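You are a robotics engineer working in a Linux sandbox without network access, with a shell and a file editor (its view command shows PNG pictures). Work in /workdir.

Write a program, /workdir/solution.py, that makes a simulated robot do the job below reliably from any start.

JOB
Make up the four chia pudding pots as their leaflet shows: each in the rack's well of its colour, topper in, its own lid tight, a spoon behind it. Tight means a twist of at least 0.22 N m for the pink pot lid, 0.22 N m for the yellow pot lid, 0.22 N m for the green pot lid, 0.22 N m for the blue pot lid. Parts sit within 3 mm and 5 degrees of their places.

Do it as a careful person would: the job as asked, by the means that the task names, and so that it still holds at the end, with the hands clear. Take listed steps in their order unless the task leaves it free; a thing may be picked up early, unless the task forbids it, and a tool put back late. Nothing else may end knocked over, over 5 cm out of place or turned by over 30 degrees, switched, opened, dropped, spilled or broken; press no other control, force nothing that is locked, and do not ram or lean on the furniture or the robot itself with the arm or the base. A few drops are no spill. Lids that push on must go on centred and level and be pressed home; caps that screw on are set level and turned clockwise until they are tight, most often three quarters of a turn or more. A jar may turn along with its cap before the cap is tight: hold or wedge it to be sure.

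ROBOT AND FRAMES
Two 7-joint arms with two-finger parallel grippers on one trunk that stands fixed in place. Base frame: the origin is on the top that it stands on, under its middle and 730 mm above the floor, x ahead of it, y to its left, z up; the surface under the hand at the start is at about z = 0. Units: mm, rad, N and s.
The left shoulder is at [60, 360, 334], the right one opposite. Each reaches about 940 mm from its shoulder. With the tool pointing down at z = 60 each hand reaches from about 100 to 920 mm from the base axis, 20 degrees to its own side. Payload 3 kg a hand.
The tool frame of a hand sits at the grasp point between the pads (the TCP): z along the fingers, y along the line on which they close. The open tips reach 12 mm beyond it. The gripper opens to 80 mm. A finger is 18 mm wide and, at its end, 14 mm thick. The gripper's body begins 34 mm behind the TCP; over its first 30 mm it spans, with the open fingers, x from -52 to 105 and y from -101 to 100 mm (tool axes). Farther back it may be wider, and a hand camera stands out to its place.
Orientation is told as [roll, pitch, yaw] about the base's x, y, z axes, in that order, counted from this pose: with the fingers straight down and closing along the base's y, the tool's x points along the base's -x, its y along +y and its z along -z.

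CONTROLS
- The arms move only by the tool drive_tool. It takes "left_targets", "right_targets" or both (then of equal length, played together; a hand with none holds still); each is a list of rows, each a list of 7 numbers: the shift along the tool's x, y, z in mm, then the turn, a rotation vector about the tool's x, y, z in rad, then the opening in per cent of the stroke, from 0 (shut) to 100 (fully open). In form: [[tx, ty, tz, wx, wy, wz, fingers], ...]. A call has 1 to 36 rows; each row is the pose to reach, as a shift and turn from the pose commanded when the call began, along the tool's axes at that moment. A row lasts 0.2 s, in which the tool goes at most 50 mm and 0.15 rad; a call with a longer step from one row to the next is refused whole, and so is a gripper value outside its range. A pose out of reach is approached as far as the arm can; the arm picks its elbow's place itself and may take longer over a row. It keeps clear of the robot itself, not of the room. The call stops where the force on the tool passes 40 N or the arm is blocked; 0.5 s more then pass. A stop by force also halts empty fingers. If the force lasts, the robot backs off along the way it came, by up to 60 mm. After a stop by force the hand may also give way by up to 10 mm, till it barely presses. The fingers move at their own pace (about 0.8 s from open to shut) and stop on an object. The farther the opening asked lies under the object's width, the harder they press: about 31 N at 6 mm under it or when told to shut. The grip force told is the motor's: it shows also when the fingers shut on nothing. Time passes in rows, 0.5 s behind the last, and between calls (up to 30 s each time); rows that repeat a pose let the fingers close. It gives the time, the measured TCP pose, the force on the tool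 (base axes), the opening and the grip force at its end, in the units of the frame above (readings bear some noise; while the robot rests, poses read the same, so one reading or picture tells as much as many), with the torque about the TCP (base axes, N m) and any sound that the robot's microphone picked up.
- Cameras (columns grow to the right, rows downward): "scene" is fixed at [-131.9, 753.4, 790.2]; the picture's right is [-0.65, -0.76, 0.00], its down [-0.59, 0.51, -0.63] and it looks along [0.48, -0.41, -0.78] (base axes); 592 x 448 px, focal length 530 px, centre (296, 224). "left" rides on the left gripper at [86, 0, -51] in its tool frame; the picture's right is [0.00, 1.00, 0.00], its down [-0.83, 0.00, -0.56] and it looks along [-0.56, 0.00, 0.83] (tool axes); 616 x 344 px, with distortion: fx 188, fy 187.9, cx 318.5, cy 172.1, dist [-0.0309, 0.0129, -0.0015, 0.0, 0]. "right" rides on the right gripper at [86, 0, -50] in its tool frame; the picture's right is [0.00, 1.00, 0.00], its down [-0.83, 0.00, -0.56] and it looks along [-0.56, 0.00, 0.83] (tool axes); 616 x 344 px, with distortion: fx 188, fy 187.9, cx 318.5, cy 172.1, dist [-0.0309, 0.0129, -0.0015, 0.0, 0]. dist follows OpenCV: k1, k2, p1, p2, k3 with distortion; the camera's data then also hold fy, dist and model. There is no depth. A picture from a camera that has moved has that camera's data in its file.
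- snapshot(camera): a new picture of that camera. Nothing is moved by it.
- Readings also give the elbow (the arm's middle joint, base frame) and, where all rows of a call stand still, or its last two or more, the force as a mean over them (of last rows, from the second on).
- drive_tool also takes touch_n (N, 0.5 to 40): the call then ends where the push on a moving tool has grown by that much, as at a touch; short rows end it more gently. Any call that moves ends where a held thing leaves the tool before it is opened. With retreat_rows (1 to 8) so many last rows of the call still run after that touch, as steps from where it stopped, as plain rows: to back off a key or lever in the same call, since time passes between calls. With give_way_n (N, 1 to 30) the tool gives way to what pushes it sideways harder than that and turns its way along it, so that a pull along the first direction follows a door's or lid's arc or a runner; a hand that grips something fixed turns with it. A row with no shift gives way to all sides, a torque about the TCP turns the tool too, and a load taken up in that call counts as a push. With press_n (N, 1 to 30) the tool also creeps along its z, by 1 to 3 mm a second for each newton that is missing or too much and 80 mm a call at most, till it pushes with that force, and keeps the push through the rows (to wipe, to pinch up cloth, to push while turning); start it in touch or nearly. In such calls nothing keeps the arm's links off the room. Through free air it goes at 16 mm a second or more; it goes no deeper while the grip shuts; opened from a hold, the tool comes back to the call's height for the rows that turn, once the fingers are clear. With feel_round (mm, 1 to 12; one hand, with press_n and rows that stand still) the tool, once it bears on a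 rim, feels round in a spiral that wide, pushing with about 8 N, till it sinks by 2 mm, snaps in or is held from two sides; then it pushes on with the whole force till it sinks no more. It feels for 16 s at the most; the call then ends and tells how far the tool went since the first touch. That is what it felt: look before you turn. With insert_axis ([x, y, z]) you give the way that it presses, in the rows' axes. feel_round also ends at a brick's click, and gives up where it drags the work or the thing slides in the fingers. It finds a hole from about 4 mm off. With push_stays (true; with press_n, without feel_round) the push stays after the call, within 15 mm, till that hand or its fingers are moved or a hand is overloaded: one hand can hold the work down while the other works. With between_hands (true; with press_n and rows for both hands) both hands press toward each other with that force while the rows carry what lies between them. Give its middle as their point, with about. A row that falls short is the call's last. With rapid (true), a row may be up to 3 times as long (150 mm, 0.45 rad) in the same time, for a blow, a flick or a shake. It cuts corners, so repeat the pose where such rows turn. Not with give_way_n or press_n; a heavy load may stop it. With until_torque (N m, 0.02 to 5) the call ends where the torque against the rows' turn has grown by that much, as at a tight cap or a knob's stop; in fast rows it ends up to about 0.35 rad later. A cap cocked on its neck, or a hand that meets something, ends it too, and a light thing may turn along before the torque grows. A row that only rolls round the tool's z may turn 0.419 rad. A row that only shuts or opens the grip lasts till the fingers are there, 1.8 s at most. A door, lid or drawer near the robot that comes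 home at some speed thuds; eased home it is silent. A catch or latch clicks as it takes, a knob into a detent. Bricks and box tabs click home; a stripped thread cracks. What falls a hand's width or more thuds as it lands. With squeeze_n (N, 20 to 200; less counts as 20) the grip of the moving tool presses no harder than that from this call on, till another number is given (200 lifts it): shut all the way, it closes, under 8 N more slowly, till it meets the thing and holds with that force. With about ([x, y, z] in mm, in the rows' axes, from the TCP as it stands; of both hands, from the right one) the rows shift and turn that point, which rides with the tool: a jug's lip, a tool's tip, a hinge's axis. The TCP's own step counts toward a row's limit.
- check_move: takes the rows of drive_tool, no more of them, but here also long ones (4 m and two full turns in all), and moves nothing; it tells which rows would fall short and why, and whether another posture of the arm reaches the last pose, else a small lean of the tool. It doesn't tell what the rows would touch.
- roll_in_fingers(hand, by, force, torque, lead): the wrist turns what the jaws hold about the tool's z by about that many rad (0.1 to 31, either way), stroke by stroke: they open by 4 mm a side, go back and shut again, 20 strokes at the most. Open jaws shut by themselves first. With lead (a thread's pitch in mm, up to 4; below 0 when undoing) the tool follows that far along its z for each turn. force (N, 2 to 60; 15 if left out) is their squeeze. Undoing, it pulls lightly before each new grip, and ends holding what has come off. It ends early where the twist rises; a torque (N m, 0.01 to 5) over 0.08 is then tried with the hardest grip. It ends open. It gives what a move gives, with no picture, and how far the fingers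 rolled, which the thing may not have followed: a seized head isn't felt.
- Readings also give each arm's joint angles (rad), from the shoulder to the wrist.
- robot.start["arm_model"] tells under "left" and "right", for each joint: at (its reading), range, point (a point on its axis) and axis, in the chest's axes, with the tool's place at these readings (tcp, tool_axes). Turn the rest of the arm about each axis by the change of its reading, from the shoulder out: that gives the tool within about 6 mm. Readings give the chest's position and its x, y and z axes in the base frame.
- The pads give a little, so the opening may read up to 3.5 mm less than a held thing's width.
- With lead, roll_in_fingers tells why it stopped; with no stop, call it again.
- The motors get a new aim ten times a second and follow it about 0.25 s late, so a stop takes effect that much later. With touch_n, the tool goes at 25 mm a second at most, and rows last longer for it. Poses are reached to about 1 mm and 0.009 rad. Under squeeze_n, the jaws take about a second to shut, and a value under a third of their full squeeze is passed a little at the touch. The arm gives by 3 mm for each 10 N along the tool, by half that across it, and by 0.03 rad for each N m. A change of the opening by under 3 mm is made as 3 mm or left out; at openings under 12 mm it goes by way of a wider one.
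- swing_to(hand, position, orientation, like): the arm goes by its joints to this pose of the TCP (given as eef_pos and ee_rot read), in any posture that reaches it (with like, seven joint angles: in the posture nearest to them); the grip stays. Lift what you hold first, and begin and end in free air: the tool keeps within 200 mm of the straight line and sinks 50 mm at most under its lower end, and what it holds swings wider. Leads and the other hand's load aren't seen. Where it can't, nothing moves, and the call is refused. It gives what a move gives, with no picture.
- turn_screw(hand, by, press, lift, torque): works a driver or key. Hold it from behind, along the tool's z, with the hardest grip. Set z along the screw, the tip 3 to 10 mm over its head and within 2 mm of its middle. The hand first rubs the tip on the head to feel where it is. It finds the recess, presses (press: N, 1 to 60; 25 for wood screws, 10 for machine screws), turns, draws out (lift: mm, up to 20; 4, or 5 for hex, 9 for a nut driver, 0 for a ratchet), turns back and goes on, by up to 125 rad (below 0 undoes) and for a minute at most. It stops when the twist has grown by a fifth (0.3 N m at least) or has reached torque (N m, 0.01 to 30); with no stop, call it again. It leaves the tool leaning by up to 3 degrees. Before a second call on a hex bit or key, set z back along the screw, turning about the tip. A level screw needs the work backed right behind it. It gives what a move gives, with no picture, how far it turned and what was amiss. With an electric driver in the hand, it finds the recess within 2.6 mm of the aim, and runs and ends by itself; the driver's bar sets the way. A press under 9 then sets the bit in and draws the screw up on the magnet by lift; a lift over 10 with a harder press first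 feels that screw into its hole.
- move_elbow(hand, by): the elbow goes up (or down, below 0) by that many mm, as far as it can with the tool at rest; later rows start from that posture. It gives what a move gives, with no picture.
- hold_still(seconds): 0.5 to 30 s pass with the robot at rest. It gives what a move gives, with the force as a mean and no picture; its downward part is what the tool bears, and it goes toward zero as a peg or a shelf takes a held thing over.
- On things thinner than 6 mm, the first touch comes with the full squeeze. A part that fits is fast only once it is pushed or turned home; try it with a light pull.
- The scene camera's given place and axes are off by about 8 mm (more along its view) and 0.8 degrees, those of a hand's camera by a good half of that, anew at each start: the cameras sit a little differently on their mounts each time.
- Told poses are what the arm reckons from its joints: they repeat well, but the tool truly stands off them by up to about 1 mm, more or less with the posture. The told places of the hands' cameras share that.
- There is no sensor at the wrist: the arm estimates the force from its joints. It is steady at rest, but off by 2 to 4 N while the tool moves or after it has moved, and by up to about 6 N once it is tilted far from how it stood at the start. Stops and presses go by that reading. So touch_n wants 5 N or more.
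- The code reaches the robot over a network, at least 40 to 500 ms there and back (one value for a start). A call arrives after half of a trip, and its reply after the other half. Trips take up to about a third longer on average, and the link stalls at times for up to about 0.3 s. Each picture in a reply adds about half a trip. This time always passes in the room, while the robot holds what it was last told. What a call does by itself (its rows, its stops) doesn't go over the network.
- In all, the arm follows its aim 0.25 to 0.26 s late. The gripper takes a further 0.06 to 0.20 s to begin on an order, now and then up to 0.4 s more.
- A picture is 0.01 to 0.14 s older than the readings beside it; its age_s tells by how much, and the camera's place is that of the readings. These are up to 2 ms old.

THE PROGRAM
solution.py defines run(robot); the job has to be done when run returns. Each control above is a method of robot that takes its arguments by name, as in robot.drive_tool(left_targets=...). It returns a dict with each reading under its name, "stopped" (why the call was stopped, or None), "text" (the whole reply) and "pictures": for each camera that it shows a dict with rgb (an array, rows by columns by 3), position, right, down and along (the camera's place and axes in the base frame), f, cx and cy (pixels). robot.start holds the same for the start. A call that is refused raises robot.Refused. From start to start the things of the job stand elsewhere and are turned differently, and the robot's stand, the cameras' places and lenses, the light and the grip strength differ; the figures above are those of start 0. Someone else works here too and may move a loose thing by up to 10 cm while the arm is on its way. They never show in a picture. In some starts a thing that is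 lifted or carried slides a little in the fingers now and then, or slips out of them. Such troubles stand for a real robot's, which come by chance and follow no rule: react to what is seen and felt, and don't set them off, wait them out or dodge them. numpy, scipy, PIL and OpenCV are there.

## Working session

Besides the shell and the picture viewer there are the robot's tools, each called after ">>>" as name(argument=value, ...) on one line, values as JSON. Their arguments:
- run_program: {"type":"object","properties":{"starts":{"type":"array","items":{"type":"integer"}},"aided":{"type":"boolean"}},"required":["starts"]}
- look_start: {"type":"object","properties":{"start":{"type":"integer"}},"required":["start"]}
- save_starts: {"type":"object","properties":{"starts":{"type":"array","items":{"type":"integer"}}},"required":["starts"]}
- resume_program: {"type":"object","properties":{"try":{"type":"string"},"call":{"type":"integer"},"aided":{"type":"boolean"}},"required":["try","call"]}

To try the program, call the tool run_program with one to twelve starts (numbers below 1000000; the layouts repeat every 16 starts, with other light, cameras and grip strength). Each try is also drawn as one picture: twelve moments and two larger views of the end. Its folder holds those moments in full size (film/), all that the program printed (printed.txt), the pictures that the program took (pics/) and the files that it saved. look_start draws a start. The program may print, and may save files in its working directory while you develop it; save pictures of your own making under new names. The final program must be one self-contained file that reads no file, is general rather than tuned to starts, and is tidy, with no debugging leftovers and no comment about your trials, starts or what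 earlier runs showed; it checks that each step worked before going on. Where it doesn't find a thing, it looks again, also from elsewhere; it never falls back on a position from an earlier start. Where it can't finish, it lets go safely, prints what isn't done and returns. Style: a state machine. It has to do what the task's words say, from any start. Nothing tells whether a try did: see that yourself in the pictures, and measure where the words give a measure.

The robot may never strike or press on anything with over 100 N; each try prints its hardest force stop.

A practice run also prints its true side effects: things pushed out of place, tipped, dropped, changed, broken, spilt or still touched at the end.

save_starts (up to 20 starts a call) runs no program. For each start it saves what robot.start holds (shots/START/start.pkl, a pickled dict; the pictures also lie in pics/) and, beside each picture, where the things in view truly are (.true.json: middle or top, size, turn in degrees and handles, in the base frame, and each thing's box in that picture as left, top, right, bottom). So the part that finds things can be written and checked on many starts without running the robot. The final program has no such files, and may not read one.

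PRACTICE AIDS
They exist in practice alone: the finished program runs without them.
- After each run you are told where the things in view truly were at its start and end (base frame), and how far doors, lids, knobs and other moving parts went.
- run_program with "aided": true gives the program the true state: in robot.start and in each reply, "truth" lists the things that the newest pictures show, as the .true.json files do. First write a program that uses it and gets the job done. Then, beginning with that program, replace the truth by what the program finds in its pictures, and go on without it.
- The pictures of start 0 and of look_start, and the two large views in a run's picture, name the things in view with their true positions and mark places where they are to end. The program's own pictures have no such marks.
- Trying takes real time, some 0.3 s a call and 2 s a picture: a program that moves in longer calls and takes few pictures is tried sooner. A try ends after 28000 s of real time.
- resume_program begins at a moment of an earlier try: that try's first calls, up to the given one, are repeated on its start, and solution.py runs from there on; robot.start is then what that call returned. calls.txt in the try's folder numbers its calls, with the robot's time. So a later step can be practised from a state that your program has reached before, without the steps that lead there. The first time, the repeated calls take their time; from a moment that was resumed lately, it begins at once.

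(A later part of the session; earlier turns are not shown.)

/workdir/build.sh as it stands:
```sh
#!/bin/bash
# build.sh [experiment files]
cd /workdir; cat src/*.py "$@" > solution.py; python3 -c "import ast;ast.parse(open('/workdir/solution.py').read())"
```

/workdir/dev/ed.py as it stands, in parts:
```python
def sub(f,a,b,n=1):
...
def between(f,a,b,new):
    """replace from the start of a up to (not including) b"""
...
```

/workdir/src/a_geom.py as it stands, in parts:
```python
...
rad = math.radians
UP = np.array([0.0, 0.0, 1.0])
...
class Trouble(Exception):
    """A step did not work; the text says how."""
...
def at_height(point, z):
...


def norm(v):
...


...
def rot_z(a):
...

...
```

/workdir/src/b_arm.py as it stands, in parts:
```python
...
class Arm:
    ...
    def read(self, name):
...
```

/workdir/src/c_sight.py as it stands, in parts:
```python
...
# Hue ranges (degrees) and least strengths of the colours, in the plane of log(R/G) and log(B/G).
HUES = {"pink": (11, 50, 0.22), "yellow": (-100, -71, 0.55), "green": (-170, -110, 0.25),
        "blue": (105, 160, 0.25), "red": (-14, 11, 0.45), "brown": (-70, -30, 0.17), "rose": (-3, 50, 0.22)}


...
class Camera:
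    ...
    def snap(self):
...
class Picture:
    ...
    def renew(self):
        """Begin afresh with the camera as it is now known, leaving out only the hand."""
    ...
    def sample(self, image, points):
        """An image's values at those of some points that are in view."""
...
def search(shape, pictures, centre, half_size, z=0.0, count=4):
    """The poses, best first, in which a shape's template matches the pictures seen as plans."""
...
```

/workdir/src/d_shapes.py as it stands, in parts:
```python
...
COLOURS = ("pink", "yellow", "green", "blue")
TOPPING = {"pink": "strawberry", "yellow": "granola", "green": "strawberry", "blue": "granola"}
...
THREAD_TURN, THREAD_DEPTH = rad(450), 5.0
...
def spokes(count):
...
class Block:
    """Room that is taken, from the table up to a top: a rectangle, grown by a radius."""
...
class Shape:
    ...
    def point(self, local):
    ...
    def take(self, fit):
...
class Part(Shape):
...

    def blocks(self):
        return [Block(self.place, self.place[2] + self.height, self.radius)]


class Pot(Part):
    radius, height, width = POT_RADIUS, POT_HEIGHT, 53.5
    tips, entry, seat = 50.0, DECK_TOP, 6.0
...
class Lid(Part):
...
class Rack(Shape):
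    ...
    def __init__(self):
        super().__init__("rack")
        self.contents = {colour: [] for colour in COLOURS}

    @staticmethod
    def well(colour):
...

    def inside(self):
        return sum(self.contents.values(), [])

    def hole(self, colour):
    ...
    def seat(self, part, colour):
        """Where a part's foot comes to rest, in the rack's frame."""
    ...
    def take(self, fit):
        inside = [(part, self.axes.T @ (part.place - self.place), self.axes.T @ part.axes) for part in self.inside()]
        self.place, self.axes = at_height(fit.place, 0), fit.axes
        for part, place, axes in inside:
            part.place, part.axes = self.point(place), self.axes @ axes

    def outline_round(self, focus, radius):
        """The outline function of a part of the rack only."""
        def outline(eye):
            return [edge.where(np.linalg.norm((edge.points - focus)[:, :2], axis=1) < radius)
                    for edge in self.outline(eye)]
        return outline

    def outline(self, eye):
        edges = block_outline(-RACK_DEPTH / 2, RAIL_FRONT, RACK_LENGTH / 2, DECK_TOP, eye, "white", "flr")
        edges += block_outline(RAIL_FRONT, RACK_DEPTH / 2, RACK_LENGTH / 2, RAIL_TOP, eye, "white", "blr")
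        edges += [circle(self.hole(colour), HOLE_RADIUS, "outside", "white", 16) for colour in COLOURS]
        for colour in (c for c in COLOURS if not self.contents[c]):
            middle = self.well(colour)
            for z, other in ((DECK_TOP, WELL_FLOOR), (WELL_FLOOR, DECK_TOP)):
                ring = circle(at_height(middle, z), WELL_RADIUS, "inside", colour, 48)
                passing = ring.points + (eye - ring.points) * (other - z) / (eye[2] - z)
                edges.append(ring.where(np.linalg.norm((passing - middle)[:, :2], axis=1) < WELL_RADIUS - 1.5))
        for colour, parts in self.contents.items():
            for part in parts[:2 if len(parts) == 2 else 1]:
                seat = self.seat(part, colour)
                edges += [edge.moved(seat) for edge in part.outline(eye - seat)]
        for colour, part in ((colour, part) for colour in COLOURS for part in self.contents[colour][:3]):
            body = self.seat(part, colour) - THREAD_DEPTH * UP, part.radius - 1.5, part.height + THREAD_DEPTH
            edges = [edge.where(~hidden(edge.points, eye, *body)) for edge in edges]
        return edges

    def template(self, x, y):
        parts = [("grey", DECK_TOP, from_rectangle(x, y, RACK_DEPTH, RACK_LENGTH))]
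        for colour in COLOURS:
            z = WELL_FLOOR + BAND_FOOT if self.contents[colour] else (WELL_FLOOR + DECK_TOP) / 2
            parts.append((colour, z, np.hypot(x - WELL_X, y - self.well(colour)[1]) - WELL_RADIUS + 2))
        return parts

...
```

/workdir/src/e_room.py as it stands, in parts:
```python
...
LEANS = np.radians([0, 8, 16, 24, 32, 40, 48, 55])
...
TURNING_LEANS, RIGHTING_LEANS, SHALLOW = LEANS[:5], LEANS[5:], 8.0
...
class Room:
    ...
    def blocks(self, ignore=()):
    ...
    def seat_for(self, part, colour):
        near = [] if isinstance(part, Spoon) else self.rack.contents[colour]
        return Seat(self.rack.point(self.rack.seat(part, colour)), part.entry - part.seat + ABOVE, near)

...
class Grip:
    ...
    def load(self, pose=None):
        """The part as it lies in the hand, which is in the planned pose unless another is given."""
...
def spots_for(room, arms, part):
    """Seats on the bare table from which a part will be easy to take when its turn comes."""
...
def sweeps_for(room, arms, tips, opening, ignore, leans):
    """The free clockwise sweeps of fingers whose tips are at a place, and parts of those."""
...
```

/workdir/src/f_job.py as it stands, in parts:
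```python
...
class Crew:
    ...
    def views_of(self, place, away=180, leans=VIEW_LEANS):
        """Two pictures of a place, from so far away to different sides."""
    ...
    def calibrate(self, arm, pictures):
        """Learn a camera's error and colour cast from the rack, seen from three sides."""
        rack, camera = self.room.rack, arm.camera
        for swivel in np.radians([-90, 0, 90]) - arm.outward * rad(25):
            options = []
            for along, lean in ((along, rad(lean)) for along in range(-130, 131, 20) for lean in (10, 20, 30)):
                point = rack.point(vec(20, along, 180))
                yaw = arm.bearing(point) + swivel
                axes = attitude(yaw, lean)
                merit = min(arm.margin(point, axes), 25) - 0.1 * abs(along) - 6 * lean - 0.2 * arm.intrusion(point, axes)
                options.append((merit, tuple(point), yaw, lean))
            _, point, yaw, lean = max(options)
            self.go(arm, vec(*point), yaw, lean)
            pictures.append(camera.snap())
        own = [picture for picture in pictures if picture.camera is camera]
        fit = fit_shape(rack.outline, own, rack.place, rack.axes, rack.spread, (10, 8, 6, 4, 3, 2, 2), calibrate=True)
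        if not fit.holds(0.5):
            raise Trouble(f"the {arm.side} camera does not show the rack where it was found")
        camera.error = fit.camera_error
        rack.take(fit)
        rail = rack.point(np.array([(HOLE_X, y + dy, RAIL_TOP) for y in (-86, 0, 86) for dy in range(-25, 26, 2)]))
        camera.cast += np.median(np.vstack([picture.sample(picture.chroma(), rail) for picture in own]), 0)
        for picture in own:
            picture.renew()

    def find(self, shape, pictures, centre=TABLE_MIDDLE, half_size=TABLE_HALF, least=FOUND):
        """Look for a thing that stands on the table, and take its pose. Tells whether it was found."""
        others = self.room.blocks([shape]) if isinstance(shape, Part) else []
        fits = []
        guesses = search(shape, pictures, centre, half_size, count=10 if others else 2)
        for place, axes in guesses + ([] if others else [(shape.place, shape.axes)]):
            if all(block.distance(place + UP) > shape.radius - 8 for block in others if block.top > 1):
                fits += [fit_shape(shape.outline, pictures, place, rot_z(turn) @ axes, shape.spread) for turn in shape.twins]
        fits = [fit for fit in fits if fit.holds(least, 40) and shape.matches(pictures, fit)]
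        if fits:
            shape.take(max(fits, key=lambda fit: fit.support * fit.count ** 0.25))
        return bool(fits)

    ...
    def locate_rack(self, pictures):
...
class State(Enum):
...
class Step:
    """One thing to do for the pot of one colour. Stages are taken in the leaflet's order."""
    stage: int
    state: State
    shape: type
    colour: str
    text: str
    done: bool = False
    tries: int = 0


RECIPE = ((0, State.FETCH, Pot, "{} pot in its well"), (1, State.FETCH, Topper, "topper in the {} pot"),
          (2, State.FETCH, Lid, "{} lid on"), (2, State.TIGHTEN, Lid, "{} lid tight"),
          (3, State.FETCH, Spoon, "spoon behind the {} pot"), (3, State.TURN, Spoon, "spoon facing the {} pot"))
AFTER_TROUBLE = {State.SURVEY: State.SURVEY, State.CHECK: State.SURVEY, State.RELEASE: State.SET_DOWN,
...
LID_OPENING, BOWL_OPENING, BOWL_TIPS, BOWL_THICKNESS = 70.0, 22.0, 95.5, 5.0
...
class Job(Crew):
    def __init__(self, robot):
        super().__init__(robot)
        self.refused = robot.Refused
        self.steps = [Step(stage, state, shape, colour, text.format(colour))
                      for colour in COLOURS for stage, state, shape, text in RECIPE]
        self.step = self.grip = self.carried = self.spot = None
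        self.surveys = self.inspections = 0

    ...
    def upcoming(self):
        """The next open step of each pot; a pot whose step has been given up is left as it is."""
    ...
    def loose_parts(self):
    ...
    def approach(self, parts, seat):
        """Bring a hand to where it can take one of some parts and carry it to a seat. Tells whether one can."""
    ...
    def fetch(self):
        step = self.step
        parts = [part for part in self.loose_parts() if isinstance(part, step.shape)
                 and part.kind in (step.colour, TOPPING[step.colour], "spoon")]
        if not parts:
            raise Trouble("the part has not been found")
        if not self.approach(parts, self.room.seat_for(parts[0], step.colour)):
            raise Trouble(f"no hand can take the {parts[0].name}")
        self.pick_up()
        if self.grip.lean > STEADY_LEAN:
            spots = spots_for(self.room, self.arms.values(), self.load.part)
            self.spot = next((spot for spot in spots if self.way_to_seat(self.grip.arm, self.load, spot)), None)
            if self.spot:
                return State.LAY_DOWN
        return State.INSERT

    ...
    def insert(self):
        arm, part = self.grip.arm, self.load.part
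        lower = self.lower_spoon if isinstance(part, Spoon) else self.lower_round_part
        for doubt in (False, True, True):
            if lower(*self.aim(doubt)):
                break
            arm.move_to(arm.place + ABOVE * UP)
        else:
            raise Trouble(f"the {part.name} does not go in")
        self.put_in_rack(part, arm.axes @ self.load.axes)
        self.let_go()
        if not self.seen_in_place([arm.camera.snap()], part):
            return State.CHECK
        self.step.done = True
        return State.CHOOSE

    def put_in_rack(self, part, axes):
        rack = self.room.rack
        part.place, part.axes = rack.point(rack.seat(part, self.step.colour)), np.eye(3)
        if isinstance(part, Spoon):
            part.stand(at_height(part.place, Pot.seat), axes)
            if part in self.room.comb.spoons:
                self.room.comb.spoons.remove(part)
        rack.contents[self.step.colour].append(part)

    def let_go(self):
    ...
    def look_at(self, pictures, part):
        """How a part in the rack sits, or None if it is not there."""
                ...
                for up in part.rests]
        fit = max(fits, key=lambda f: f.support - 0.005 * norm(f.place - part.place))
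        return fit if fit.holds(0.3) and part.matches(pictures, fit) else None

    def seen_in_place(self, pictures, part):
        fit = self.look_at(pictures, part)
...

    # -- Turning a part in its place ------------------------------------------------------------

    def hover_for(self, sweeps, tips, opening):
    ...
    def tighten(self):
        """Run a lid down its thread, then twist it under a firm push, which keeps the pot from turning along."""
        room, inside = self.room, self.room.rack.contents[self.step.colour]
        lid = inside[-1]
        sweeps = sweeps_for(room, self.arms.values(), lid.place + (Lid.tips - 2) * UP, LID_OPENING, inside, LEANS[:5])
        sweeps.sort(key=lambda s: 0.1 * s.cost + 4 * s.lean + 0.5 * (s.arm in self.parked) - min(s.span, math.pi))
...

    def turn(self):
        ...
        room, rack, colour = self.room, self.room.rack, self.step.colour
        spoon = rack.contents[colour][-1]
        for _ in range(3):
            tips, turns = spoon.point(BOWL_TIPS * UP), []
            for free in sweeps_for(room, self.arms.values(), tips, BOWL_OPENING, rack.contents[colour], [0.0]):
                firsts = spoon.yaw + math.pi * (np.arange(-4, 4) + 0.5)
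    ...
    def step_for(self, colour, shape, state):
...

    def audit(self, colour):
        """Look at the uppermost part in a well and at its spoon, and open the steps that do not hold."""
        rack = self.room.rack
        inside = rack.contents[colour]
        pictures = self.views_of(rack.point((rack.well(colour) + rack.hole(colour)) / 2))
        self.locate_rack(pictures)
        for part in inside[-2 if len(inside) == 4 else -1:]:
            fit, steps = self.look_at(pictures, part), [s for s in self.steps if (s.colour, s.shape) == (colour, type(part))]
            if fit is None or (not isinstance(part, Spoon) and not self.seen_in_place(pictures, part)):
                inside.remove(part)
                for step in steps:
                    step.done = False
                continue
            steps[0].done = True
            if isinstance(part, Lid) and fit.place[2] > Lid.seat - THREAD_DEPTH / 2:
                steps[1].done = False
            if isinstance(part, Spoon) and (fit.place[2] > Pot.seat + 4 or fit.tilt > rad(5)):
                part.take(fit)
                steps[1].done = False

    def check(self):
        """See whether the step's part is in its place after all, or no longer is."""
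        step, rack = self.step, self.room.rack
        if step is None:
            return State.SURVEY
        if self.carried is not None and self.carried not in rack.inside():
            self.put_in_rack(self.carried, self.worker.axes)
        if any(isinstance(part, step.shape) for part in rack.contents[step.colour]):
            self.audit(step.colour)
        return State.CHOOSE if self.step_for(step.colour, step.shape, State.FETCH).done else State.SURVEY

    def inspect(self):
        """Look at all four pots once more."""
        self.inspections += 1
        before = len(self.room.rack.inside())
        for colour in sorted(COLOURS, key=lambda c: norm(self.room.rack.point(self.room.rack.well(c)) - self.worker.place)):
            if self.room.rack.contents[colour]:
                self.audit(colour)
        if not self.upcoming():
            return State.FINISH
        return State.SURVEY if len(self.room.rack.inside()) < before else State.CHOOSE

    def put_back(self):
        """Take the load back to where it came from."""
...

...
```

```bash
cd /workdir && cp -r src src_v053 && python3 - <<'E'
exec(open('/workdir/dev/ed.py').read())
sub(C,'''HUES = {"pink": (11, 50, 0.22), "yellow": (-100, -71, 0.55), "green": (-170, -110, 0.25),
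        "blue": (105, 160, 0.25), "red": (-14, 11, 0.45), "brown": (-70, -30, 0.17), "rose": (-3, 50, 0.22)}
''','''HUES = {"pink": (9, 50, 0.22), "yellow": (-100, -71, 0.55), "green": (-170, -110, 0.25),
        "blue": (105, 160, 0.25), "red": (-14, 9, 0.45), "brown": (-70, -30, 0.17), "rose": (-3, 50, 0.22)}
# Where the wells' floors lie in that plane. Unlike the rack's white, they do not wash out in bright light.
WELL_CHROMA = {"pink": (0.57, 0.22), "green": (-0.55, -0.49), "blue": (-0.43, 0.49)}
''')
between(J,'''        camera.error = fit.camera_error
''','''        for picture in own:
            picture.renew()''','''        rack.take(fit)
        camera.error = fit.camera_error
        floors = [np.vstack([p.sample(p.chroma(), rack.point(rack.well(colour) + 8 * spokes(24))) for p in own]) - chroma
                  for colour, chroma in WELL_CHROMA.items()]
        camera.cast += np.mean([np.median(floor, 0) for floor in floors if len(floor)], 0)
''')
sub(J,'''        guesses = search(shape, pictures, centre, half_size, count=10 if others else 2)
        for place, axes in guesses + ([] if others else [(shape.place, shape.axes)]):
''','''        guesses = search(shape, pictures, centre, half_size, count=14 if others else 2)
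        for place, axes in guesses + [(at_height(shape.place, 0), rot_z(shape.yaw))]:
''')
between(S,'''        inside = [(part, self.axes.T @ (part.place - self.place)''','''
    def outline_round''','''        turn = fit.axes @ self.axes.T
        self.place, self.axes = at_height(fit.place, 0), fit.axes
        for colour, parts in self.contents.items():
            for part in parts:
                part.place, part.axes = at_height(self.point(self.seat(part, colour)), part.place[2]), turn @ part.axes
''')
E
cat dev/ed.py; sed -n '/def calibrate/,/def find(/p' src/f_job.py; sed -n '/    def take(self, fit):\n        turn/,+10p' src/d_shapes.py; grep -n -A9 "turn = fit.axes" src/d_shapes.py
```

```text
def sub(f,a,b,n=1):
    f={'B':'src/b_arm.py','R':'src/e_room.py','J':'src/f_job.py','S':'src/d_shapes.py','C':'src/c_sight.py','G':'src/a_geom.py','T':'exp/trace.py'}[f]; f='/workdir/'+f
    s=open(f).read(); assert s.count(a)>=1,(f,a); assert n==0 or s.count(a)==1,('many',f,a); open(f,'w').write(s.replace(a,b))
def between(f,a,b,new):
    """replace from the start of a up to (not including) b"""
    f={'B':'src/b_arm.py','R':'src/e_room.py','J':'src/f_job.py','S':'src/d_shapes.py','C':'src/c_sight.py','G':'src/a_geom.py','T':'exp/trace.py'}[f]; f='/workdir/'+f
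    s=open(f).read(); assert s.count(a)==1,(f,a,s.count(a)); i=s.index(a); j=s.index(b,i+1) if b else len(s); open(f,'w').write(s[:i]+new+s[j:])
G,B,C,S,R,J,T='GBCSRJT'
    def calibrate(self, arm, pictures):
        """Learn a camera's error and colour cast from the rack, seen from three sides."""
        rack, camera = self.room.rack, arm.camera
        for swivel in np.radians([-90, 0, 90]) - arm.outward * rad(25):
            options = []
            for along, lean in ((along, rad(lean)) for along in range(-130, 131, 20) for lean in (10, 20, 30)):
                point = rack.point(vec(20, along, 180))
                yaw = arm.bearing(point) + swivel
                axes = attitude(yaw, lean)
                merit = min(arm.margin(point, axes), 25) - 0.1 * abs(along) - 6 * lean - 0.2 * arm.intrusion(point, axes)
                options.append((merit, tuple(point), yaw, lean))
            _, point, yaw, lean = max(options)
            self.go(arm, vec(*point), yaw, lean)
            pictures.append(camera.snap())
        own = [picture for picture in pictures if picture.camera is camera]
        fit = fit_shape(rack.outline, own, rack.place, rack.axes, rack.spread, (10, 8, 6, 4, 3, 2, 2), calibrate=True)
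        if not fit.holds(0.5):
            raise Trouble(f"the {arm.side} camera does not show the rack where it was found")
        rack.take(fit)
        camera.error = fit.camera_error
        floors = [np.vstack([p.sample(p.chroma(), rack.point(rack.well(colour) + 8 * spokes(24))) for p in own]) - chroma
                  for colour, chroma in WELL_CHROMA.items()]
        camera.cast += np.mean([np.median(floor, 0) for floor in floors if len(floor)], 0)
        for picture in own:
            picture.renew()

    def find(self, shape, pictures, centre=TABLE_MIDDLE, half_size=TABLE_HALF, least=FOUND):
290:        turn = fit.axes @ self.axes.T
291-        self.place, self.axes = at_height(fit.place, 0), fit.axes
292-        for colour, parts in self.contents.items():
293-            for part in parts:
294-                part.place, part.axes = at_height(self.point(self.seat(part, colour)), part.place[2]), turn @ part.axes
295-
296-    def outline_round(self, focus, radius):
297-        """The outline function of a part of the rack only."""
298-        def outline(eye):
299-            return [edge.where(np.linalg.norm((edge.points - focus)[:, :2], axis=1) < radius)
```

```bash
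cd /workdir && python3 - <<'E'
exec(open('/workdir/dev/ed.py').read())
sub(S,'''        self.contents = {colour: [] for colour in COLOURS}
''','''        self.stacks, self.spoons = ({colour: [] for colour in COLOURS} for _ in range(2))
''')
sub(S,'''    def inside(self):
        return sum(self.contents.values(), [])
''','''    def filling(self, shape, colour):
        """What is in the well, from the pot upward, or in the hole into which a kind of part goes."""
        return (self.spoons if shape is Spoon else self.stacks)[colour]

    def inside(self, colours=COLOURS):
        return [part for colour in colours for part in self.stacks[colour] + self.spoons[colour]]
''')
sub(S,'''        for colour, parts in self.contents.items():
            for part in parts:
                part.place''','''        for colour in COLOURS:
            for part in self.inside([colour]):
                part.place''')
sub(S,'for c in COLOURS if not self.contents[c]','for c in COLOURS if not self.stacks[c]')
sub(S,'for colour, parts in self.contents.items():','for colour, parts in self.stacks.items():')
sub(S,'for part in self.contents[colour][:3]):','for part in self.stacks[colour]):')
sub(S,'if self.contents[colour] else','if self.stacks[colour] else')
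sub(S,'''    def blocks(self):
        return [Block(self.place, self.place[2] + self.height, self.radius)]
''','''    def blocks(self):
        return [Block(self.place, self.place[2] + self.height, self.radius)]

    def is_at(self, fit):
        return fit is not None and norm(fit.place - self.place) < 5 and fit.tilt < rad(5)
''')
sub(R,'''        near = [] if isinstance(part, Spoon) else self.rack.contents[colour]
''','''        near = self.rack.filling(type(part), colour)
''')
sub(J,'''    tries: int = 0

''','''    tries: int = 0

    def takes(self, part):
        return isinstance(part, self.shape) and part.kind in (self.colour, TOPPING[self.colour], "spoon")

''')
between(J,'''        step = self.step
        parts = [part for part in self.loose_parts() if isinstance(part, step.shape)''','''        if not self.approach(parts,''','''        step, room = self.step, self.room
        parts = [part for part in self.loose_parts() if step.takes(part)]
        if not parts:
            self.suspect = next((part for part in room.kit if step.takes(part) and part not in room.parts), None)
            raise Trouble("the part has not been found")
''')
sub(J,'self.room.seat_for(parts[0], step.colour)','room.seat_for(parts[0], step.colour)')
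sub(J,'spots = spots_for(self.room, self.arms.values(), self.load.part)','spots = spots_for(room, self.arms.values(), self.load.part)')
sub(J,'self.carried','self.suspect',0)
sub(J,'''        self.step = self.grip = self.suspect = self.spot = None
''','''        self.step = self.grip = self.spot = None
        self.suspect = None  # a part that, if it is lost, may be in the step's place
''')
sub(J,'''        if not self.seen_in_place([arm.camera.snap()], part):''','''        if not part.is_at(self.look_at([arm.camera.snap()], part)):''')
sub(J,'''        rack.contents[self.step.colour].append(part)
''','''        rack.filling(type(part), self.step.colour).append(part)
        if part not in self.room.parts:
            self.room.parts.append(part)
''')
between(J,'''    def seen_in_place''','''    # -- Turning a part''','')
sub(J,'''        room, inside = self.room, self.room.rack.contents[self.step.colour]
        lid = inside[-1]
        sweeps = sweeps_for(room, self.arms.values(), lid.place + (Lid.tips - 2) * UP, LID_OPENING, inside, LEANS[:5])''','''        room, stack = self.room, self.room.rack.stacks[self.step.colour]
        lid = stack[-1]
        sweeps = sweeps_for(room, self.arms.values(), lid.place + (Lid.tips - 2) * UP, LID_OPENING, stack, TURNING_LEANS)''')
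sub(J,'spoon = rack.contents[colour][-1]','spoon = rack.spoons[colour][0]')
sub(J,'BOWL_OPENING, rack.contents[colour], [0.0])','BOWL_OPENING, rack.inside([colour]), [0.0])')
between(J,'''    def audit(self, colour):''','''    def put_back(self):''','''    def audit(self, colour):
        """Look at the uppermost part in a well and at its spoon, and open the steps that do not hold.

        A part that sits askew is loose again where it is. Tells whether none has been lost.
        """
        rack, count = self.room.rack, len(self.room.parts)
        pictures = self.views_of(rack.point((rack.well(colour) + rack.hole(colour)) / 2))
        self.locate_rack(pictures)
        for part in rack.stacks[colour][-1:] + rack.spoons[colour]:
            fit, steps = self.look_at(pictures, part), [s for s in self.steps if s.colour == colour and s.takes(part)]
            if fit and isinstance(part, Lid):
                part.place[2] = np.clip(fit.place[2], Lid.seat - THREAD_DEPTH, Lid.seat)
                steps[1].done &= fit.place[2] < Lid.seat - THREAD_DEPTH / 2
            if fit and isinstance(part, Spoon) and (fit.place[2] > Pot.seat + 4 or fit.tilt > rad(5)):
                part.take(fit)
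                steps[1].done = False
            if part.is_at(fit) or (fit and isinstance(part, Spoon)):
                steps[0].done = True
                continue
            rack.filling(type(part), colour).remove(part)
            for step in steps:
                step.done = False
            if fit and fit.place[2] > part.seat + 1.5:
                part.place = fit.place
            else:
                self.room.parts.remove(part)
        return len(self.room.parts) == count

    def check(self):
        """See whether the step's part is in its place after all, or no longer is."""
        step, rack = self.step, self.room.rack
        if step is None:
            return State.SURVEY
        if self.suspect is not None and self.suspect not in rack.inside():
            self.put_in_rack(self.suspect, self.worker.axes)
        if any(step.takes(part) for part in rack.inside([step.colour])) and self.audit(step.colour):
            return State.CHOOSE
        return State.SURVEY

    def inspect(self):
        """Look at all four pots once more."""
        rack = self.room.rack
        self.inspections += 1
        colours = sorted(COLOURS, key=lambda colour: norm(rack.point(rack.well(colour)) - self.worker.place))
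        none_lost = all([self.audit(colour) for colour in colours if rack.inside([colour])])
        if not self.upcoming():
            return State.FINISH
        return State.CHOOSE if none_lost else State.SURVEY

''')
E
grep -n "contents\|step_for\|carried" src/*.py exp/{trace,n2,fall}.py dev/{plan,show,data}.py; ./build.sh; awk 'length>120{print FILENAME": "FNR": "length}' src/*.py
```

```text
src/f_job.py:348:                        self.step = self.step_for(fallen.kind, Pot, State.FETCH)
src/f_job.py:626:    def step_for(self, colour, shape, state):
src/c_sight.py: 128: 124
src/d_shapes.py: 161: 122
src/d_shapes.py: 362: 124
src/d_shapes.py: 366: 130
src/e_room.py: 85: 122
src/e_room.py: 261: 123
src/e_room.py: 323: 127
src/f_job.py: 83: 121
src/f_job.py: 94: 121
src/f_job.py: 107: 125
src/f_job.py: 565: 121
src/f_job.py: 599: 122
src/f_job.py: 616: 121
```

```bash
cd /workdir && python3 - <<'E'
exec(open('/workdir/dev/ed.py').read())
between(J,'''    def step_for(''','''    def audit(''','')
sub(J,'self.step = self.step_for(fallen.kind, Pot, State.FETCH)','self.step = next(step for step in self.steps if step.takes(fallen.pot))')
E
./build.sh exp/trace.py
```

```text
(no output)
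```

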